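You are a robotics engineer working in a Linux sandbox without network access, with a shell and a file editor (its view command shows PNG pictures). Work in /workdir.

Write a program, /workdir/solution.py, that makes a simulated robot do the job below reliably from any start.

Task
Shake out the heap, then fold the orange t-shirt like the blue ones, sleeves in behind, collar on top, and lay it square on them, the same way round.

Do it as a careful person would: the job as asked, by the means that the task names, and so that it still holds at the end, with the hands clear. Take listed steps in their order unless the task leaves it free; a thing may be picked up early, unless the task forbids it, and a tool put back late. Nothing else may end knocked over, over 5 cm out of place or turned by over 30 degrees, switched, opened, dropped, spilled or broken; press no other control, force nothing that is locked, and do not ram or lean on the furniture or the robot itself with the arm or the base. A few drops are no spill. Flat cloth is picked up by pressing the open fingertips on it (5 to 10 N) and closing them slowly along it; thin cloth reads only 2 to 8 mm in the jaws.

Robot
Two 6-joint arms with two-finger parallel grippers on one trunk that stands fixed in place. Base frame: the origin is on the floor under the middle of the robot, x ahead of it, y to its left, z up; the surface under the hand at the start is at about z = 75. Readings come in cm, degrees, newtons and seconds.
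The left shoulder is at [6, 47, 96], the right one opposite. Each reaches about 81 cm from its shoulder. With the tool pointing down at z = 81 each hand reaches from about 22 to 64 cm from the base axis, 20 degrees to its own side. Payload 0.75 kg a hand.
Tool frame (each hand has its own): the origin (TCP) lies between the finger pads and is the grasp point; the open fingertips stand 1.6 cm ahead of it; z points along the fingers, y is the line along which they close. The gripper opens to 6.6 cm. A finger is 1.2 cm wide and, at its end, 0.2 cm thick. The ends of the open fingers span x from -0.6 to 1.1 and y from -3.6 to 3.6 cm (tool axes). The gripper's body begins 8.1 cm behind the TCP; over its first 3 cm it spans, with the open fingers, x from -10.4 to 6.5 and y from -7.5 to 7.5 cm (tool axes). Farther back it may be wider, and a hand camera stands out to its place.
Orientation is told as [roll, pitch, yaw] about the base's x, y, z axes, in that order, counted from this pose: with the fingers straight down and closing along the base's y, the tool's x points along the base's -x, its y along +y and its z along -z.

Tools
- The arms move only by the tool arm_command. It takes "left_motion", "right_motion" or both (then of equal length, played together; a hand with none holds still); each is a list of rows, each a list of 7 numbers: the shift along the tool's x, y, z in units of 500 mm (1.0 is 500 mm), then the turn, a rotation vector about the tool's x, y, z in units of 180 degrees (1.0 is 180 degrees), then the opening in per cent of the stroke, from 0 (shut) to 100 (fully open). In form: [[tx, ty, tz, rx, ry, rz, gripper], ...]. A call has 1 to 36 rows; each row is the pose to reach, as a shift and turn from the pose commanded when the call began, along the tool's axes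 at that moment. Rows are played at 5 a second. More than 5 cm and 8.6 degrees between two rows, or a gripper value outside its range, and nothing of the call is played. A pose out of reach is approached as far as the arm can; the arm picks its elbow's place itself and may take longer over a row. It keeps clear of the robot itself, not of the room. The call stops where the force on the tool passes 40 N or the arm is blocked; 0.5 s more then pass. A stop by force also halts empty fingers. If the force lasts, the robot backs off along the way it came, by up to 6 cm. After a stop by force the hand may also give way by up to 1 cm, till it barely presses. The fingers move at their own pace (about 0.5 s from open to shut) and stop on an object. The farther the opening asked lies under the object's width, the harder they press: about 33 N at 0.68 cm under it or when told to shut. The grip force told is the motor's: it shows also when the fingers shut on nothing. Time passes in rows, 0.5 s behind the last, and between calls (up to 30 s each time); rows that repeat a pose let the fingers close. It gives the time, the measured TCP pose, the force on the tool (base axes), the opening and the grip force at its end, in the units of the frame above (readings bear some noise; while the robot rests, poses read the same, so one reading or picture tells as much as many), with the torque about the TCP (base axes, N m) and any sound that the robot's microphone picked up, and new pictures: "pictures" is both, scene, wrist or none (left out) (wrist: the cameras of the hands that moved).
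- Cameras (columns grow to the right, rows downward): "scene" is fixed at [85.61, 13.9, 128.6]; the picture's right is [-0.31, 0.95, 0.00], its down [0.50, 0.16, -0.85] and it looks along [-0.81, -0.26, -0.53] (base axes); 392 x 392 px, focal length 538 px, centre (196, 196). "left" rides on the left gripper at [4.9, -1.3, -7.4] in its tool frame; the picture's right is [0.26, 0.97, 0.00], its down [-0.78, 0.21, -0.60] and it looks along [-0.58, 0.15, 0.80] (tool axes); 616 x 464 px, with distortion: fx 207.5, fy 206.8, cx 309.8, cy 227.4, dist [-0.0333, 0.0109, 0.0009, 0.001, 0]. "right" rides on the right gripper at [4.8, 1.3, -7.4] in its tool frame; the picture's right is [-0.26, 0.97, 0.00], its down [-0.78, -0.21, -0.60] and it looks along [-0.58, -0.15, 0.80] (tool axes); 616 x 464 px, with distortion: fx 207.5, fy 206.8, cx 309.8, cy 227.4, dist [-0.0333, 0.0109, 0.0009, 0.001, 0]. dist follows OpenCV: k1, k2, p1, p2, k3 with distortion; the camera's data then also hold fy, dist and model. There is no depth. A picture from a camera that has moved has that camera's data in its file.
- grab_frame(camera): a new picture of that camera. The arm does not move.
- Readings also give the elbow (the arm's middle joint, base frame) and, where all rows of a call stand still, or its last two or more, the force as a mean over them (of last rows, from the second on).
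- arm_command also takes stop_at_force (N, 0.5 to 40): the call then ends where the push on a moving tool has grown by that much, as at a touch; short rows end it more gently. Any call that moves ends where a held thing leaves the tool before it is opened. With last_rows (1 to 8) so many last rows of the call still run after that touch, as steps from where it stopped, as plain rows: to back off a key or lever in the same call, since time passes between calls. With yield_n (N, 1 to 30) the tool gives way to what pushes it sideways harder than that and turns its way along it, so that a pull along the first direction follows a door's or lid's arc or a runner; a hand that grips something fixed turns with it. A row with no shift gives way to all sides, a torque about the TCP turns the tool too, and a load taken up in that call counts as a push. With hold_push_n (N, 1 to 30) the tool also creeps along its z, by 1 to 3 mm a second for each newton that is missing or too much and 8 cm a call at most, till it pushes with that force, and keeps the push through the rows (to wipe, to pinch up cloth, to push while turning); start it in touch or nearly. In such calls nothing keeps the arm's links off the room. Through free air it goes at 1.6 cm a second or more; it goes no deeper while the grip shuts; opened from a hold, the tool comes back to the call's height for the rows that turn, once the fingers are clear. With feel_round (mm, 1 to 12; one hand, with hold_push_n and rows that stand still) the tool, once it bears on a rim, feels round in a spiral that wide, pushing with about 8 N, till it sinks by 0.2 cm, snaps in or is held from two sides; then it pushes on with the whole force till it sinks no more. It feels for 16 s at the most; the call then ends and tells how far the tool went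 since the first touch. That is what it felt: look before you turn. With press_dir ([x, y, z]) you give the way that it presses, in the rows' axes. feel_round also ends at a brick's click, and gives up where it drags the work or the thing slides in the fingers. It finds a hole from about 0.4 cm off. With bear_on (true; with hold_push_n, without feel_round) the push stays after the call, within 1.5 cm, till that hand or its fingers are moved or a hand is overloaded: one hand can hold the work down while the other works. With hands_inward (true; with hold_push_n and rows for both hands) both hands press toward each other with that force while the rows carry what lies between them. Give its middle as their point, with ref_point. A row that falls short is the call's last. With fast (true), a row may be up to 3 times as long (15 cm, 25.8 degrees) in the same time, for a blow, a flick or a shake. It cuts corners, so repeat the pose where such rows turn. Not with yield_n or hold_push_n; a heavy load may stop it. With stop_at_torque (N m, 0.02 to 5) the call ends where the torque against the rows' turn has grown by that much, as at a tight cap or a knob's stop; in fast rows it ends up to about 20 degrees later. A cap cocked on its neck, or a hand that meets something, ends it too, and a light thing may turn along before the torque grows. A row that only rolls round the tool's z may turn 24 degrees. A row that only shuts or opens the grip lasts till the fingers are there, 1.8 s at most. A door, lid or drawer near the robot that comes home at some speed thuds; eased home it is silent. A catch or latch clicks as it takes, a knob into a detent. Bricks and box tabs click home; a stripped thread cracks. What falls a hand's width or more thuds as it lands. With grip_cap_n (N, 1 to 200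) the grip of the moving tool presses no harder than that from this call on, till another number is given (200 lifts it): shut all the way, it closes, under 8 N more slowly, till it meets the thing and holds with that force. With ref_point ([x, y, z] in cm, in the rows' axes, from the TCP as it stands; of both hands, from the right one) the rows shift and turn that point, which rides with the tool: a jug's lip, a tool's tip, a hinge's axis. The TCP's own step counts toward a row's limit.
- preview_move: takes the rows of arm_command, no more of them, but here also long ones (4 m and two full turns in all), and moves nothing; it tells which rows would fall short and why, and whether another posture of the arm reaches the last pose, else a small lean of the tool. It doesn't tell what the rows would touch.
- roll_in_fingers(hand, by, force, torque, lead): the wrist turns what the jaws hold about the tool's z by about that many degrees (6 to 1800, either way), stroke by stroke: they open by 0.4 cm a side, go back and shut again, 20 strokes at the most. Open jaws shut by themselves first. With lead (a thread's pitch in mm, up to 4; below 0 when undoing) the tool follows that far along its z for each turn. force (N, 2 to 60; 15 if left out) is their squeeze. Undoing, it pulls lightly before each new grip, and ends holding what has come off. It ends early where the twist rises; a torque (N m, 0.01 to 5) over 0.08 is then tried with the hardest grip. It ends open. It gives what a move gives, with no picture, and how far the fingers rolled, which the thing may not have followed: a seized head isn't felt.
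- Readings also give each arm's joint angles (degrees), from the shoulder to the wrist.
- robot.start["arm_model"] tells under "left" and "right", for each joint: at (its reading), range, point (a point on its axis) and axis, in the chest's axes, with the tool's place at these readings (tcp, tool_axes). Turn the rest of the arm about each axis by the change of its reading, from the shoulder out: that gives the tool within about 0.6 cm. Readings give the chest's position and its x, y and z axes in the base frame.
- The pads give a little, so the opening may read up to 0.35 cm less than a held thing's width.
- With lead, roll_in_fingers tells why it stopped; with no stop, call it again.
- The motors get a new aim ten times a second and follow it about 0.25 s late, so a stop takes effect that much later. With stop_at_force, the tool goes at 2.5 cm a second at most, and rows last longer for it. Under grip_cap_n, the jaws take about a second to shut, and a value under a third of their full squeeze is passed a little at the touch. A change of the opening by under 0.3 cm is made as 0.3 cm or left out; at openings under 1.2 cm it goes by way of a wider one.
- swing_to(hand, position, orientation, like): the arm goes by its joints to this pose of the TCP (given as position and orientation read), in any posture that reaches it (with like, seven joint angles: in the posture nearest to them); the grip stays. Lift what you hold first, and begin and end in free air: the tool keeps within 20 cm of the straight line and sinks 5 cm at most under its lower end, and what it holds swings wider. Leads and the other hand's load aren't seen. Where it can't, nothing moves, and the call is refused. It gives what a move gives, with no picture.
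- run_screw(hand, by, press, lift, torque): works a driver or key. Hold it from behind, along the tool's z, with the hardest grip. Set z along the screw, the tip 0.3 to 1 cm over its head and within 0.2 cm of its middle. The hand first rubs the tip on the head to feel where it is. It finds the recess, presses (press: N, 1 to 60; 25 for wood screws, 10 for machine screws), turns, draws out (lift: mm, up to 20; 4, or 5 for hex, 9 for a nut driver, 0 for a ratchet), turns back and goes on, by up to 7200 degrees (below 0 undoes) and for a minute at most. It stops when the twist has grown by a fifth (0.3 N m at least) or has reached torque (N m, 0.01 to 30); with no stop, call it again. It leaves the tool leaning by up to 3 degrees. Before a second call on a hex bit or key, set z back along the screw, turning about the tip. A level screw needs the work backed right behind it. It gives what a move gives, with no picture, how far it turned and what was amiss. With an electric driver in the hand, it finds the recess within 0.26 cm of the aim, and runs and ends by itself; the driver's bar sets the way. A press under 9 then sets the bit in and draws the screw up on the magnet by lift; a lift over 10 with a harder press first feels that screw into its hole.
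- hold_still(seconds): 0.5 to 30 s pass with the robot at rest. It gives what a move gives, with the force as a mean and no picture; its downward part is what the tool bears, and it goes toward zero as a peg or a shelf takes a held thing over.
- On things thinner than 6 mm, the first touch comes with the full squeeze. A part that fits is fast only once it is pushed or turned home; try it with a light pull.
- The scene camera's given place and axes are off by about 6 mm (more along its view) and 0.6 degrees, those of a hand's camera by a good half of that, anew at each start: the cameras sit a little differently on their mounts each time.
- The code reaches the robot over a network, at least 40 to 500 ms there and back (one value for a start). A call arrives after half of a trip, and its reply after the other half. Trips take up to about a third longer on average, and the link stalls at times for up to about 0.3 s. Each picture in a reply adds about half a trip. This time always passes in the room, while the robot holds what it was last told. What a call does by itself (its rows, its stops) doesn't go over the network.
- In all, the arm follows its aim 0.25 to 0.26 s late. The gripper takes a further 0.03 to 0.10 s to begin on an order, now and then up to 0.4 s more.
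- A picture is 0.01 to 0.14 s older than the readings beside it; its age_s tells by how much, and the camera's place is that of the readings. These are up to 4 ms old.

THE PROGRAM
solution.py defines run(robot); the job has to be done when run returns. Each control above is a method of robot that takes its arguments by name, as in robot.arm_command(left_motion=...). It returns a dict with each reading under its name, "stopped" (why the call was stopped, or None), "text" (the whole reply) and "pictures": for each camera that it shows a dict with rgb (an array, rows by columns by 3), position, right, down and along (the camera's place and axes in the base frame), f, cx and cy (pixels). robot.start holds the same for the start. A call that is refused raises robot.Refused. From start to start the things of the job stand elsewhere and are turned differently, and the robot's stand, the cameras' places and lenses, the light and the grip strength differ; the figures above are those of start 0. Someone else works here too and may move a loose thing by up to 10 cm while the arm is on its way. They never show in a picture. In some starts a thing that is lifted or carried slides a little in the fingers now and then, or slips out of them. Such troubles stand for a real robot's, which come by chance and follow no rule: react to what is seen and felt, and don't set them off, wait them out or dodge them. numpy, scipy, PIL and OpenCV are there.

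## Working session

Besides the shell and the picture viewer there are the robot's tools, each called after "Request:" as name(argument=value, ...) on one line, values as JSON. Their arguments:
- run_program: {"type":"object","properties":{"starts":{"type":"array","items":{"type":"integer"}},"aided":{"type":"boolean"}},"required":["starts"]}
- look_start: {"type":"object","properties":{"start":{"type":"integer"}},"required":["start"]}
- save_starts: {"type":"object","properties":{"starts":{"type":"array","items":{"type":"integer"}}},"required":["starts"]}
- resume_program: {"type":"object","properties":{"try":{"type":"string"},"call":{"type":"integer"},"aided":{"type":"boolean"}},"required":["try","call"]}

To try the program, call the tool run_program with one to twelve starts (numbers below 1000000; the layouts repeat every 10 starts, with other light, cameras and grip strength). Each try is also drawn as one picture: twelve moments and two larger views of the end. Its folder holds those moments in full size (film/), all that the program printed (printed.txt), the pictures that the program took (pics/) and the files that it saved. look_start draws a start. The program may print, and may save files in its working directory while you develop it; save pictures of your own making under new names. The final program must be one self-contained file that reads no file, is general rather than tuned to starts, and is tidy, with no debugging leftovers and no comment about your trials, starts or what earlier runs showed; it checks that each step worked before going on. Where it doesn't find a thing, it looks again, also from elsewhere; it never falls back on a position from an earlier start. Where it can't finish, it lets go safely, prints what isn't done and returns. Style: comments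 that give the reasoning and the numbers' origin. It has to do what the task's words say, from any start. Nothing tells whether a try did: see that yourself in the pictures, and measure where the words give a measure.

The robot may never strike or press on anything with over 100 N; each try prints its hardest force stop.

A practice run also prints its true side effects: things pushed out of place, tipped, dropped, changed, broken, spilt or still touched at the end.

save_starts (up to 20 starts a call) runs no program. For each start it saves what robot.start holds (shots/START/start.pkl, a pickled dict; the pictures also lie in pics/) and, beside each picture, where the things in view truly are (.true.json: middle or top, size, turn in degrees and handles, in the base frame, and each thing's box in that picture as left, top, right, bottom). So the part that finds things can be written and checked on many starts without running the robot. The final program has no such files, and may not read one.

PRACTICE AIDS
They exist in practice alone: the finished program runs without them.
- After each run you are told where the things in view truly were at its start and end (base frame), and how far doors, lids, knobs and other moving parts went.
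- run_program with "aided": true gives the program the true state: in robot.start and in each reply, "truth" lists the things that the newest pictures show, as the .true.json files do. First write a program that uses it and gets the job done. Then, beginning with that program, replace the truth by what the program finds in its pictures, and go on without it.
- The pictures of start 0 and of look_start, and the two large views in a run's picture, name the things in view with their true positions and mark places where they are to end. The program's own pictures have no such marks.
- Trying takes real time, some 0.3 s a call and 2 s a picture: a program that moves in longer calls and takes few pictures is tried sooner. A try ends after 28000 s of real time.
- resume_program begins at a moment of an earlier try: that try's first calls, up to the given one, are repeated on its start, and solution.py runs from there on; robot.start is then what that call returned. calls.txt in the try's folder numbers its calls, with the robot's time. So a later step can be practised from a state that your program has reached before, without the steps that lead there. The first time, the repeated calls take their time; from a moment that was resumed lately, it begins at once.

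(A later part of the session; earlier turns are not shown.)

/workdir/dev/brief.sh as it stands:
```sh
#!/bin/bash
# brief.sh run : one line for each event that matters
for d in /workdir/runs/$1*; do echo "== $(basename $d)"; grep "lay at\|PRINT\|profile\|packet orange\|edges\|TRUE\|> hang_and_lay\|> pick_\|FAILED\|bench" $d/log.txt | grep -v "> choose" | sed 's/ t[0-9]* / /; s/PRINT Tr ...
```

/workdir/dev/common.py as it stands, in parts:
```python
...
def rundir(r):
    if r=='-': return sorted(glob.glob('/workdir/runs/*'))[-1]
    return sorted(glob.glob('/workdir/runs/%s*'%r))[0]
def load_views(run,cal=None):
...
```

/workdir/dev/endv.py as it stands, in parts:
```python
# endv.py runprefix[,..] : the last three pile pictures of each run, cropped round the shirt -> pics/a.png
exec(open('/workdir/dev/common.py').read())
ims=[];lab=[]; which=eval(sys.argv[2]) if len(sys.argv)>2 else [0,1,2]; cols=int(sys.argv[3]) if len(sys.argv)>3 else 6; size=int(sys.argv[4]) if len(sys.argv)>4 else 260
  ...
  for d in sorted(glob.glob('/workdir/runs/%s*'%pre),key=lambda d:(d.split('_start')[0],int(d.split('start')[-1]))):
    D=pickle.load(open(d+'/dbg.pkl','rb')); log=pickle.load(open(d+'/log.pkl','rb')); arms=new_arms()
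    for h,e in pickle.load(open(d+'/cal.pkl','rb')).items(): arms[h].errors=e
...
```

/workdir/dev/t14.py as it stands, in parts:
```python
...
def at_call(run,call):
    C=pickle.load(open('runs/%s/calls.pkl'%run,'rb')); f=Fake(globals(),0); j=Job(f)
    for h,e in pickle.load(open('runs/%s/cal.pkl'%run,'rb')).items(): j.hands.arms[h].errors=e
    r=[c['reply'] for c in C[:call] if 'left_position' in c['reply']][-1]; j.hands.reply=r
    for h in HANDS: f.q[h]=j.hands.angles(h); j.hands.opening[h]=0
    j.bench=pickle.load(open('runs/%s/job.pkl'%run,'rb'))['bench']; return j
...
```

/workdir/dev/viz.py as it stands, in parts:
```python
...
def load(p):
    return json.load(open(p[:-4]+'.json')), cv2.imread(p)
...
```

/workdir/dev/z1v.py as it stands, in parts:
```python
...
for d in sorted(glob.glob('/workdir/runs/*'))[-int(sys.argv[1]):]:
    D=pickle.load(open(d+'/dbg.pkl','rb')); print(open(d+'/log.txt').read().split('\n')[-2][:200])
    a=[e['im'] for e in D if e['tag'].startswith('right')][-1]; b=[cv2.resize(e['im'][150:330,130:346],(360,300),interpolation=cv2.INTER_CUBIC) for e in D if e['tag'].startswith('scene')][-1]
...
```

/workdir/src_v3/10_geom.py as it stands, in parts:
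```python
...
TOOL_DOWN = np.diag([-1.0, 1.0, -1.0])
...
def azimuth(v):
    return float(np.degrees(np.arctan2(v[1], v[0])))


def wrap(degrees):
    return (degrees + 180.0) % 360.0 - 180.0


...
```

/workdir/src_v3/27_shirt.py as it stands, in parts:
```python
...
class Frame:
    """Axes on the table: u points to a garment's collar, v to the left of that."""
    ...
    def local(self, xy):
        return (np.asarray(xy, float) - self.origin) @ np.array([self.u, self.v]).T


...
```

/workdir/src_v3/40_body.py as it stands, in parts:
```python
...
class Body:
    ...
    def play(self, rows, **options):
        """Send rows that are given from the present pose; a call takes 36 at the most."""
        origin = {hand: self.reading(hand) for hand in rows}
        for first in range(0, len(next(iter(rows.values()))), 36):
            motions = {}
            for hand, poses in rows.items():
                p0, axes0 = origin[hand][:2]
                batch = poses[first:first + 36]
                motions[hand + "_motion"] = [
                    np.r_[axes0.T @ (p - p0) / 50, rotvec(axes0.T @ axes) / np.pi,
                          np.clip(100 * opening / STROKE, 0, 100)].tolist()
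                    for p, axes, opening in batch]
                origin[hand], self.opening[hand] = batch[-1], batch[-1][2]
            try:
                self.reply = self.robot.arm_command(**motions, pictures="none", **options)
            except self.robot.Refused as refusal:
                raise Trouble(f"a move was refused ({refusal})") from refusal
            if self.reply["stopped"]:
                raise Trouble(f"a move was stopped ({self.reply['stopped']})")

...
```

```bash
cd /workdir; R=$(ls runs | tail -1 | cut -c1-3); dev/brief.sh $R 170 | grep -v "PRINT FAILED\|bench\|s2[0-9] o0.2\|^$"; python dev/endv.py $R "[2]" 10 150; cp pics/a.png pics/b.png;  python dev/dbg.py $R "[e for e in D if e['tag']=='fold_sides' or e['tag']=='fold_in'][-1:]" 10 6.25 "(20,12)"; cp pics/a.png pics/c.png; python dev/dbg.py $R "[e for e in D if e['tag']=='packet orange' and e['height']<4][:1]" 10 6.25 "(12,12)"; python - <<'EOF'
import cv2,numpy as np
I=[cv2.imread('/workdir/pics/%s.png'%n) for n in 'cab']; W=max(i.shape[1] for i in I)
cv2.imwrite('/workdir/pics/a.png',np.vstack([np.pad(i,((0,0),(0,W-i.shape[1]),(0,0))) for i in I]))
EOF
```

```text
== 046_start60
#65 [47.2 6.8] a31 s44 o0.58 w15.4 up 0 sh 1 hem 0 -> HANG
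#82 [59.2 0.8] a2 s107 o0.95 w1.0 up 0 sh 1 hem 1
#106 profile 8.2/-7.1 8.1/-7.1 7.9/-6.7 7.7/-6.5 7.5/-6.1 7.3/-5.7 6.8/-5.6 u -36.2..-1.3
#120 packet orange [30.9 0.2] a-175 size [16.8 15.3] top 3.0 star [-4. 1.] fill 0.94
#141 packet orange [ 43.8 -44.4] a-21 size [16.6 16.3] top 6.5 star [-4. 0.] fill 0.91
#141 edges [ 0.7 -0.5 1.1 -0. ] turn -7
#141 TRUE corners [[8.7, 7.9], [-4.7, 7.6], [-7.7, -6.4], [7.3, -9.4]] neck [ 9.2 -0.5] top 82.9 pile seen [0.6 0.1] -1
== 046_start61
#65 [48.5 8.7] a38 s60 o0.64 w15.8 up 0 sh 1 hem 0 -> HANG
#82 [59.4 -0.4] a-0 s108 o0.95 w1.8 up 0 sh 1 hem 1
#106 profile 7.7/-7.7 8.5/-7.7 8.3/-7.3 7.4/-7.2 7.4/-7.0 7.3/-6.9 7.3/-6.7 u -34.6..-0.9
#120 packet orange [30.8 0.1] a180 size [17.4 15.6] top 3.0 star [-3.8 0.2] fill 0.95
#141 packet orange [ 44. -42.4] a-10 size [16.7 15.8] top 7.0 star [-3.4 0.2] fill 0.93
#141 edges [ 0.9 -1.3 2.1 -1.3] turn -9
#141 TRUE corners [[11.0, 5.4], [-5.0, 7.4], [-7.9, -7.0], [6.9, -9.9]] neck [ 9.2 -2.9] top 83.1 pile seen [0. 0.6] -3
== 046_start62
#65 [48.3 5.6] a27 s43 o0.57 w16.4 up 0 sh 1 hem 0 -> HANG
#82 [59.3 0.5] a3 s109 o0.95 w1.0 up 0 sh 1 hem 1
#105 profile 7.7/-7.5 7.8/-7.4 7.7/-7.3 7.4/-7.5 6.9/-7.7 6.2/-8.1 5.9/-7.7 u -35.3..-0.4
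#119 packet orange [31.3 -1.7] a-171 size [17.2 15.8] top 2.5 star [-3.6 -0.9] fill 0.94
#140 packet orange [ 43. -31.8] a4 size [17.6 16.2] top 6.0 star [-4.3 -1.3] fill 0.94
#140 edges [-0.5 0.2 0.5 0.5] turn 5
#140 TRUE corners [[7.9, -7.0], [6.2, 8.6], [-8.4, 7.3], [-8.2, -7.0]] neck [ 8.9 -0.4] top 82.5 pile seen [ 0.6 -0.1] -2
== 046_start63
#65 [44.7 4.5] a38 s62 o0.65 w12.9 up 0 sh 1 hem 0 -> HANG
#82 [56.1 -4. ] a-0 s105 o0.94 w2.1 up 0 sh 1 hem 1
#100 FAILED the left hand has not arrived
== 046_start64
#65 [45.1 3.1] a29 s49 o0.61 w13.1 up 0 sh 1 hem 0 -> HANG
#82 [56.6 -3.3] a-0 s113 o0.95 w1.0 up 0 sh 1 hem 1
#105 profile 8.5/-6.7 8.9/-8.3 8.7/-7.7 8.5/-7.9 8.5/-8.1 7.7/-8.3 7.3/-8.3 u -34.8..-0.2
#119 packet orange [29. -3.5] a-177 size [17.8 18.2] top 2.0 star [-4.1 -0.1] fill 0.89
#140 packet orange [ 36.5 -46.2] a15 size [17.9 17.8] top 5.5 star [-4.3 -0.2] fill 0.93
#140 edges [-1.3 0.1 0.4 2.7] turn 11
#140 TRUE corners [[6.9, -5.6], [5.2, 10.5], [-10.0, 8.3], [-7.1, -7.9]] neck [7.8 3.8] top 82.6 pile seen [-0.5 -0.3] -2
#140 FAILED the shirt does not lie square on the pile
== 046_start65
#65 [42.9 2.3] a34 s46 o0.58 w12.1 up 0 sh 1 hem 0 -> HANG
#82 [55.4 -4.9] a0 s110 o0.95 w1.8 up 0 sh 1 hem 1
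#100 FAILED the left hand has not arrived
== 046_start66
#65 [47.7 9.1] a36 s63 o0.61 w16.3 up 0 sh 1 hem 0 -> HANG
#82 [58.4 -0.3] a3 s99 o0.93 w2.9 up 0 sh 1 hem 1 -> HANG
#99 [59.3 1.9] a2 s108 o0.95 w1.4 up 0 sh 1 hem 1
#123 profile 7.9/-7.1 7.9/-7.3 7.9/-7.2 7.7/-7.2 7.7/-7.0 7.8/-7.0 7.2/-6.5 u -34.9..-0.9
#137 packet orange [30.9 0.9] a-175 size [17.6 15.9] top 2.5 star [-3.3 0.5] fill 0.96
#158 packet orange [ 41.6 -31.1] a11 size [17.9 15.7] top 6.0 star [-3.4 -0.1] fill 0.90
#158 edges [-0.1 0.4 0.5 1.5] turn 9
#158 TRUE corners [[8.4, -5.8], [6.6, 9.9], [-7.0, 6.3], [-7.9, -7.6]] neck [8.4 0.9] top 83.2 pile seen [-0.1 -0.3] -2
== 046_start67
#65 [41.1 3.8] a35 s48 o0.62 w9.9 up 0 sh 1 hem 0 -> HANG
#82 [56.4 -4.5] a1 s106 o0.94 w2.2 up 0 sh 1 hem 1 -> HANG
#99 [55.9 -2.7] a3 s104 o0.94 w2.2 up 0 sh 1 hem 1
#136 profile 7.8/-9.1 8.6/-9.0 8.3/-8.7 8.0/-8.7 7.7/-8.2 7.1/-7.5 6.5/-7.2 u -34.8..-0.6
#136 FAILED the strip is not straight
== 046_start68
#65 [49.6 8.5] a38 s63 o0.66 w15.7 up 0 sh 1 hem 0 -> HANG
#82 [59.8 0. ] a-0 s103 o0.94 w1.7 up 0 sh 1 hem 1
#106 profile 9.0/-8.0 8.8/-7.8 8.3/-7.5 7.9/-7.3 7.7/-7.3 7.7/-6.9 7.3/-6.5 u -35.6..-1.4
#120 packet orange [31.1 0.6] a179 size [17.5 16.7] top 2.5 star [-3.3 0.2] fill 0.94
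#141 packet orange [ 42.6 -32.8] a7 size [17.8 17.5] top 6.5 star [-3.8 -0.4] fill 0.92
#141 edges [-0.7 -0.4 0.3 1.3] turn 1
#141 TRUE corners [[6.7, -8.3], [8.0, 9.1], [-7.8, 7.9], [-8.4, -7.2]] neck [ 8.3 -0.3] top 82.9 pile seen [ 0.6 -0.1] -1
== 046_start69
#65 [43.7 -2.7] a38 s58 o0.68 w10.9 up 0 sh 1 hem 0 -> HANG
#82 [ 55.5 -10.6] a1 s111 o0.95 w1.5 up 0 sh 1 hem 1
#118 profile 7.7/-8.1 8.4/-8.2 8.7/-7.9 9.2/-8.0 9.1/-8.0 8.5/-7.9 7.6/-7.6 u -34.3..-0.1
#132 packet orange [ 27.4 -11.2] a-178 size [17.6 18.7] top 2.0 star [-3.1 -0.6] fill 0.94
#132 FAILED the shirt is not folded neatly
6
8
7
```

View /workdir/pics/a.png

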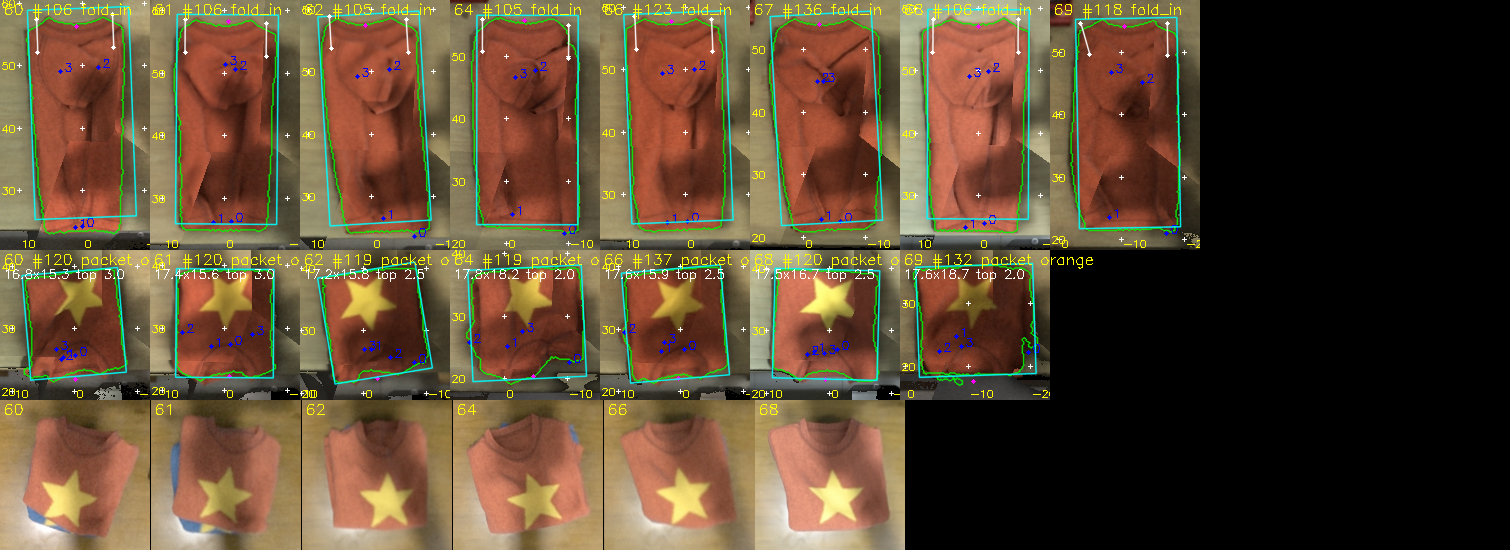

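```bash
cd /workdir; for s in 63 65 62 67; do echo == $s; grep -v "^#.* > \|pinched" runs/046_start$s/log.txt | sed -n '/#82 .*lay at/,$p' | head -14 | cut -c1-260; done
cat > dev/t23.py <<'EOF'
exec(open('/workdir/dev/common.py').read())
import re
rows=[]
for pre in sys.argv[1].split(','):
  for d in sorted(glob.glob('/workdir/runs/%s*'%pre)):
    L=open(d+'/log.txt').read().split('\n')
    i=[k for k,l in enumerate(L) if '> tow_onto_pile' in l]
    if not i: continue
    i=i[0]; j=[k for k in range(i,len(L)) if 'TRUE corners' in L[k]]
    if not j: continue
    j=j[0]; num=lambda s:[float(x) for x in re.findall(r'-?\d+\.?\d*',s)]
    pk=[l for l in L[:i] if 'packet orange' in l][-1]; n=num(pk.split('orange')[1]); F=Frame(np.array(n[:2]),n[2]); size=n[3:5]; star=n[6:8]
    pb=[l for l in L[:i] if 'packet blue' in l][-1]; n=num(pb.split('blue')[1]); B=Frame(np.array(n[:2]),n[2])
    pin=[l for l in L[i:j] if 'pinch right' in l][0]; n=num(pin.split('right')[1]); pinch=F.local(n[:2]); yaw=wrap(n[3]-F.angle); lean=n[4]
    w=num([l for l in L[i:j] if 'pinched' in l][0].split(' w ')[1])[0]
    D=pickle.load(open(d+'/dbg.pkl','rb')); c=int(L[i].split()[0][1:]); t=[e for e in D if e['tag']=='packet orange' and e['call']<=c][-1]['truth']
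    com=F.local(t['centre'][:2])
    C=np.array(num(L[j].split('corners')[1].split('neck')[0])).reshape(4,2); q=lambda a,b:C[np.argmax(a*C[:,0]+b*C[:,1])]
    tu=azimuth(q(1,1)+q(1,-1)-q(-1,1)-q(-1,-1)); tv=azimuth(q(1,1)+q(-1,1)-q(1,-1)-q(-1,-1))-90
    turn_=num(L[j-1].split('turn')[1])[0]; pa=num(L[j].split('pile seen')[1])[-1]
    calls=pickle.load(open(d+'/calls.pkl','rb')); lg=int([l for l in L[i:j] if 'let go' in l][0].split()[0][1:])
    P=[]
    for k in range(c,lg):
        if calls[k]['name']=='arm_command' and len(calls[k]['kw'].get('right_motion',[]))>14 and k>c+3:
            r=calls[k-1]['reply']; R=Rotation.from_euler('xyz',r['right_orientation'],degrees=True).as_matrix()@TOOL_DOWN
            P+=[np.array(r['right_position'])+R@np.array(x[:3])*50 for x in calls[k]['kw']['right_motion']]
    P=np.array(P)[::-1,:2]; s=np.r_[0,np.cumsum(np.linalg.norm(np.diff(P,axis=0),axis=1))]; pt=lambda x:np.array([np.interp(x,s,P[:,m]) for m in (0,1)])
    dirs=[wrap(azimuth(pt(a)-pt(a+8))-B.angle+135) for a in (0,10,20,30)]
    print('%s'%d[-11:].replace('_start',' '),'size %4.1f %4.1f'%tuple(size),'star %4.1f'%star[1],'com %4.1f %4.1f'%tuple(com),'yaw %4.0f lean %2.0f w %.2f'%(yaw,lean,w),'lead %4.0f'%wrap(azimuth(pinch-com)+135),'dirs',*['%3.0f'%x for x in dirs],'len %2.0f'%s[-1],'| seen %3.0f sides %3.0f ends %3.0f'%(turn_,tu-pa,tv-pa))
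EOF
python dev/t23.py 036,040,041,046
```

```text
== 63
#82 t135 lay at [56.1 -4. ] angle -0 score 105 overlap 0.94 worst 2.1 up 0 sh 1 hem 1 open 0.96
#82 t135 pinch right [ 46.8 -23.1  75. ] yaw -0 lean 0
#88 t148 let go | r tip [47.5 -3.3 78.3] F [4.4 3.3 1.3] w 0.23
#91 t153 pinch left [46.8 15.1 75. ] yaw 180 lean 15
#91 t153 pinch right [27.8  6.9 75. ] yaw -0 lean 10
#97 t167 TROUBLE in fold_in the left hand has not arrived
#98 t168 TEXT ['left hand out of reach, approached as far as the arm can: row 2 (row 2: the arm would meet the other arm; short by 1.5 cm and 4.0 degrees)', 'right hand out of reach, approached as far as the arm can: row 2 (row 2: the arm would meet the other 
#99 t170 TEXT ['left hand out of reach, approached as far as the arm can: row 6 (row 6: the arm is stretched; short by 1.8 cm and 0.0 degrees)']
#100 t172 TEXT ['right hand out of reach, approached as far as the arm can: row 5 (row 5: the arm would meet the other arm; short by 1.5 cm and 0.0 degrees)', 'stops so far: 1', 'stopped in row 6 (right hand): the arm was blocked (hand on the other arm); the c
#100 t172 FAILED the left hand has not arrived
#100 t172 PRINT FAILED Trouble('the left hand has not arrived')
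== 65
#82 t170 lay at [55.4 -4.9] angle 0 score 110 overlap 0.95 worst 1.8 up 0 sh 1 hem 1 open 0.97
#82 t170 pinch right [ 46.  -24.1  75. ] yaw 0 lean 0
#88 t186 let go | r tip [46.4 -4.4 78. ] F [-8.1 -9.8  0.6] w 0.23
#91 t193 pinch left [44.4 13.3 75. ] yaw -180 lean 10
#91 t193 pinch right [23.8  6.9 75. ] yaw 165 lean 20
#97 t208 TEXT ['left hand out of reach, approached as far as the arm can: row 8 (row 8: the arm would meet the other arm; short by 1.6 cm and 3.0 degrees)']
#97 t208 TROUBLE in fold_in the left hand has not arrived
#99 t212 TEXT ['left hand out of reach, approached as far as the arm can: row 6 (row 6: the arm is stretched; short by 0.8 cm and 0.0 degrees)']
#100 t214 FAILED the left hand has not arrived
#100 t214 PRINT FAILED Trouble('the left hand has not arrived')
== 62
#82 t138 lay at [59.3  0.5] angle 3 score 109 overlap 0.95 worst 1.0 up 0 sh 1 hem 1 open 0.96
#82 t138 pinch right [ 51.2 -19.1  75. ] yaw 3 lean 0
#88 t151 let go | r tip [50.5  0.5 78.6] F [-3.9 -3.2  0.8] w 0.22
#91 t157 pinch left [48.6 18.7 75. ] yaw -177 lean 5
#91 t157 pinch right [27.6 10.6 75. ] yaw 33 lean 10
#97 t171 let go | l tip [50.3 -0.8 78.4] F [-4.9  5.2  1.9] w 0.26 | r tip [28.6  3.1 77.2] F [ 2.2  9.1 -3. ] w 0.26
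#105 t182 profile 7.7/-7.5 7.8/-7.4 7.7/-7.3 7.4/-7.5 6.9/-7.7 6.2/-8.1 5.9/-7.7 u -35.3..-0.4
#105 t182 pinch left [56.4  6.6 75. ] yaw -87 lean 30
#105 t182 pinch right [55.8 -5.7 75. ] yaw 93 lean 30
#111 t196 let go | l tip [26.5  4.  79.1] F [ 0.8 -1.3  2.3] w 0.41 | r tip [28.3 -8.2 79.4] F [0.5 1.  1.5] w 0.33
#119 t209 packet orange [31.3 -1.7] angle -171 size [17.2 15.8] top 2.5 star [-3.6 -0.9] fill 0.94
#125 t220 packet blue [ 43.1 -32. ] angle -1 size [16.7 16.1] top 3.0 star [-5.   0.4] fill 0.93
#125 t220 pinch right [37.2  4.4 75. ] yaw 114 lean 10
#132 t242 let go | r tip [ 36.9 -36.8  81.9] F [ 4.   1.1 -2.1] w 0.78
== 67
#82 t150 lay at [56.4 -4.5] angle 1 score 106 overlap 0.94 worst 2.2 up 0 sh 1 hem 1 open 0.92
#82 t150 pinch left [52.1  6.6 75. ] yaw -89 lean 10
#82 t150 pinch right [ 51.5 -15.9  75. ] yaw 91 lean 5
#91 t171 let go | l tip [50.   7.8 76.8] F [-8.2  6.6  0.3] w 0.23 | r tip [ 50.4 -13.8  77.3] F [-7.7 -4.4  1.6] w 0.26
#99 t181 lay at [55.9 -2.7] angle 3 score 104 overlap 0.94 worst 2.2 up 0 sh 1 hem 1 open 0.92
#99 t181 pinch right [ 46.4 -21.1  75. ] yaw 3 lean 0
#105 t196 let go | r tip [45.5 -4.2 77.8] F [-8.2 -9.2  0.9] w 0.23
#108 t201 pinch left [43.4 14.1 75. ] yaw -177 lean 15
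#108 t201 pinch right [25.   7.1 75. ] yaw -177 lean 10
#114 t216 let go | l tip [44.8 -2.8 77.8] F [-7.6  9.5  1. ] w 0.21 | r tip [26.3  0.1 77.2] F [ 5.5  9.2 -2. ] w 0.26
#122 t229 pinch right [ 25.6 -13.3  75. ] yaw 3 lean 0
#128 t242 let go | r tip [26.4 -8.4 78. ] F [-1.4 -6.3  2. ] w 0.34
#136 t252 profile 7.8/-9.1 8.6/-9.0 8.3/-8.7 8.0/-8.7 7.7/-8.2 7.1/-7.5 6.5/-7.2 u -34.8..-0.6
#136 t252 TROUBLE in fold_half the strip is not straight
036 30 size 15.2 15.4 star  0.2 com  0.6 -0.0 yaw  -75 lean 15 w 0.71 lead   -8 dirs  20  51  61  66 len 68 | seen  -4 sides  -3 ends  -8
036 31 size 16.4 15.4 star  0.2 com -1.0  0.6 yaw  -75 lean  5 w 0.72 lead    1 dirs -21  29  45  54 len 68 | seen -11 sides -13 ends -11
036 32 size 17.5 15.5 star -0.2 com  0.0  0.0 yaw  -75 lean  5 w 0.76 lead   -9 dirs -33 -33   1  52 len 72 | seen  -9 sides  -8 ends -11
036 33 size 18.4 16.0 star -0.8 com -0.7  0.0 yaw  -75 lean  0 w 0.73 lead   -6 dirs -25  -5  12  28 len 73 | seen  -1 sides  -3 ends  -3
036 34 size 18.2 15.0 star -0.2 com -0.9 -0.0 yaw  -75 lean  0 w 0.70 lead   -9 dirs -48 -19  20  48 len 75 | seen  -1 sides   3 ends  -2
036 36 size 17.7 15.3 star  0.5 com -0.4 -0.0 yaw  -75 lean 10 w 0.80 lead   -8 dirs -40 -32   7  50 len 70 | seen  -8 sides  -8 ends -13
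036 37 size 16.2 16.3 star -0.5 com  0.2 -0.3 yaw  -75 lean  0 w 0.79 lead   -7 dirs -21 -17   2  34 len 72 | seen  -6 sides  -6 ends  -7
036 39 size 15.7 15.7 star -0.9 com  0.8  0.2 yaw  -75 lean  0 w 0.62 lead   -8 dirs  -8 -23 -10  10 len 81 | seen   3 sides   4 ends   2
040 40 size 17.8 15.2 star -0.5 com -0.1 -0.2 yaw  -75 lean 15 w 0.71 lead  -11 dirs  10  50  68  76 len 65 | seen   3 sides   3 ends   1
040 41 size 17.0 14.3 star -0.6 com -0.7  0.4 yaw  -75 lean 10 w 0.71 lead   -6 dirs -37  10  42  60 len 65 | seen   4 sides   2 ends   1
040 42 size 18.2 15.2 star -0.2 com -0.2 -0.2 yaw  -75 lean 10 w 0.81 lead  -11 dirs -35 -26  13  53 len 70 | seen   4 sides   4 ends   1
040 43 size 17.0 16.6 star  1.3 com -1.0  0.4 yaw  -75 lean  0 w 0.72 lead    1 dirs -20 -11  11  45 len 62 | seen   2 sides   4 ends   3
040 48 size 17.0 15.2 star -0.5 com  0.0  0.3 yaw  -75 lean 10 w 0.76 lead   -8 dirs -24 -25   5  43 len 68 | seen   8 sides   8 ends   1
041 50 size 14.6 17.7 star -0.9 com  1.0 -0.6 yaw  -75 lean 15 w 0.72 lead   -5 dirs  -4  37  66  81 len 63 | seen  10 sides  17 ends  10
041 51 size 16.9 16.5 star -0.3 com -0.9  0.5 yaw  -75 lean 10 w 0.75 lead   -0 dirs -14  28  51  63 len 63 | seen  -3 sides   2 ends  -1
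041 52 size 19.0 16.7 star -1.0 com -0.4 -0.2 yaw  -75 lean 10 w 0.78 lead  -10 dirs -40 -13  30  63 len 67 | seen  -2 sides  -0 ends  -1
041 53 size 18.2 15.6 star -0.7 com -1.2  0.3 yaw  -75 lean  0 w 0.75 lead   -5 dirs -14 -20  -9  10 len 77 | seen   4 sides   3 ends   5
041 54 size 17.9 17.1 star -0.9 com -0.7 -0.2 yaw  -75 lean  0 w 0.71 lead   -5 dirs -19 -17   9  38 len 74 | seen   1 sides   1 ends   2
041 55 size 16.6 16.3 star -0.5 com -1.1 -0.1 yaw  -75 lean  0 w 0.64 lead   -1 dirs  -6  18  44  71 len 61 | seen  -1 sides  -2 ends   0
041 56 size 16.8 16.1 star -1.3 com -0.7 -0.6 yaw  -75 lean  0 w 0.78 lead   -7 dirs -32 -18  18  58 len 66 | seen  -2 sides   2 ends   2
041 57 size 17.9 15.7 star -0.9 com -0.6 -0.1 yaw  -75 lean  0 w 0.71 lead   -8 dirs -19   2  27  52 len 65 | seen  -4 sides  -0 ends  -0
041 58 size 17.3 16.4 star  0.1 com  0.1  0.1 yaw  -75 lean 20 w 0.74 lead   -7 dirs -33  -9  24  52 len 64 | seen  -2 sides  -2 ends  -5
041 59 size 17.2 17.2 star -0.7 com  0.1 -0.1 yaw  -75 lean  0 w 0.68 lead   -6 dirs  -6   7  24  49 len 62 | seen   4 sides   1 ends   6
046 60 size 16.8 15.3 star  1.0 com  0.2 -0.3 yaw  -75 lean 10 w 0.70 lead  -11 dirs   1  47  66  75 len 68 | seen  -7 sides  -4 ends  -7
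046 61 size 17.4 15.6 star  0.2 com -1.0  0.4 yaw  -75 lean 10 w 0.70 lead   -3 dirs -48  17  43  54 len 69 | seen  -9 sides  -6 ends -10
046 62 size 17.2 15.8 star -0.9 com  0.4 -0.1 yaw  -75 lean 10 w 0.81 lead  -10 dirs -33 -23  17  55 len 70 | seen   5 sides   4 ends   6
046 64 size 17.8 18.2 star -0.1 com -0.7 -0.6 yaw  -75 lean  0 w 0.66 lead   -3 dirs -18  -9  16  41 len 71 | seen  11 sides  11 ends  10
046 66 size 17.6 15.9 star  0.5 com -0.6 -0.3 yaw  -75 lean 15 w 0.70 lead   -9 dirs -35 -17  20  55 len 67 | seen   9 sides  12 ends   4
046 68 size 17.5 16.7 star  0.2 com  0.3  0.2 yaw  -75 lean 15 w 0.70 lead   -7 dirs -21 -20   9  42 len 68 | seen   1 sides   1 ends  -2
```

```bash
cd /workdir; wc -l src/*.py; ls runs | tail -5; cat dev/mk.sh; cat dev/y7.py
```

```text
  243 src/10_geom.py
   97 src/20_vision.py
  109 src/25_colour.py
  145 src/27_shirt.py
   53 src/28_packet.py
   68 src/29_tow.py
   91 src/30_calib.py
  107 src/40_body.py
  176 src/45_hands.py
  546 src/50_job.py
 1635 total
046_start65
046_start66
046_start67
046_start68
046_start69
#!/bin/bash
# mk.sh experiment.py : build solution.py for an experiment
cd /workdir; cat src/*.py dev/hook.py "$@" > solution.py; python -c "import ast;ast.parse(open('/workdir/solution.py').read())"
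ATTEMPTS=1
def experiment(s,job):
    try: job.do()
    finally: job.let_go_safely()
```

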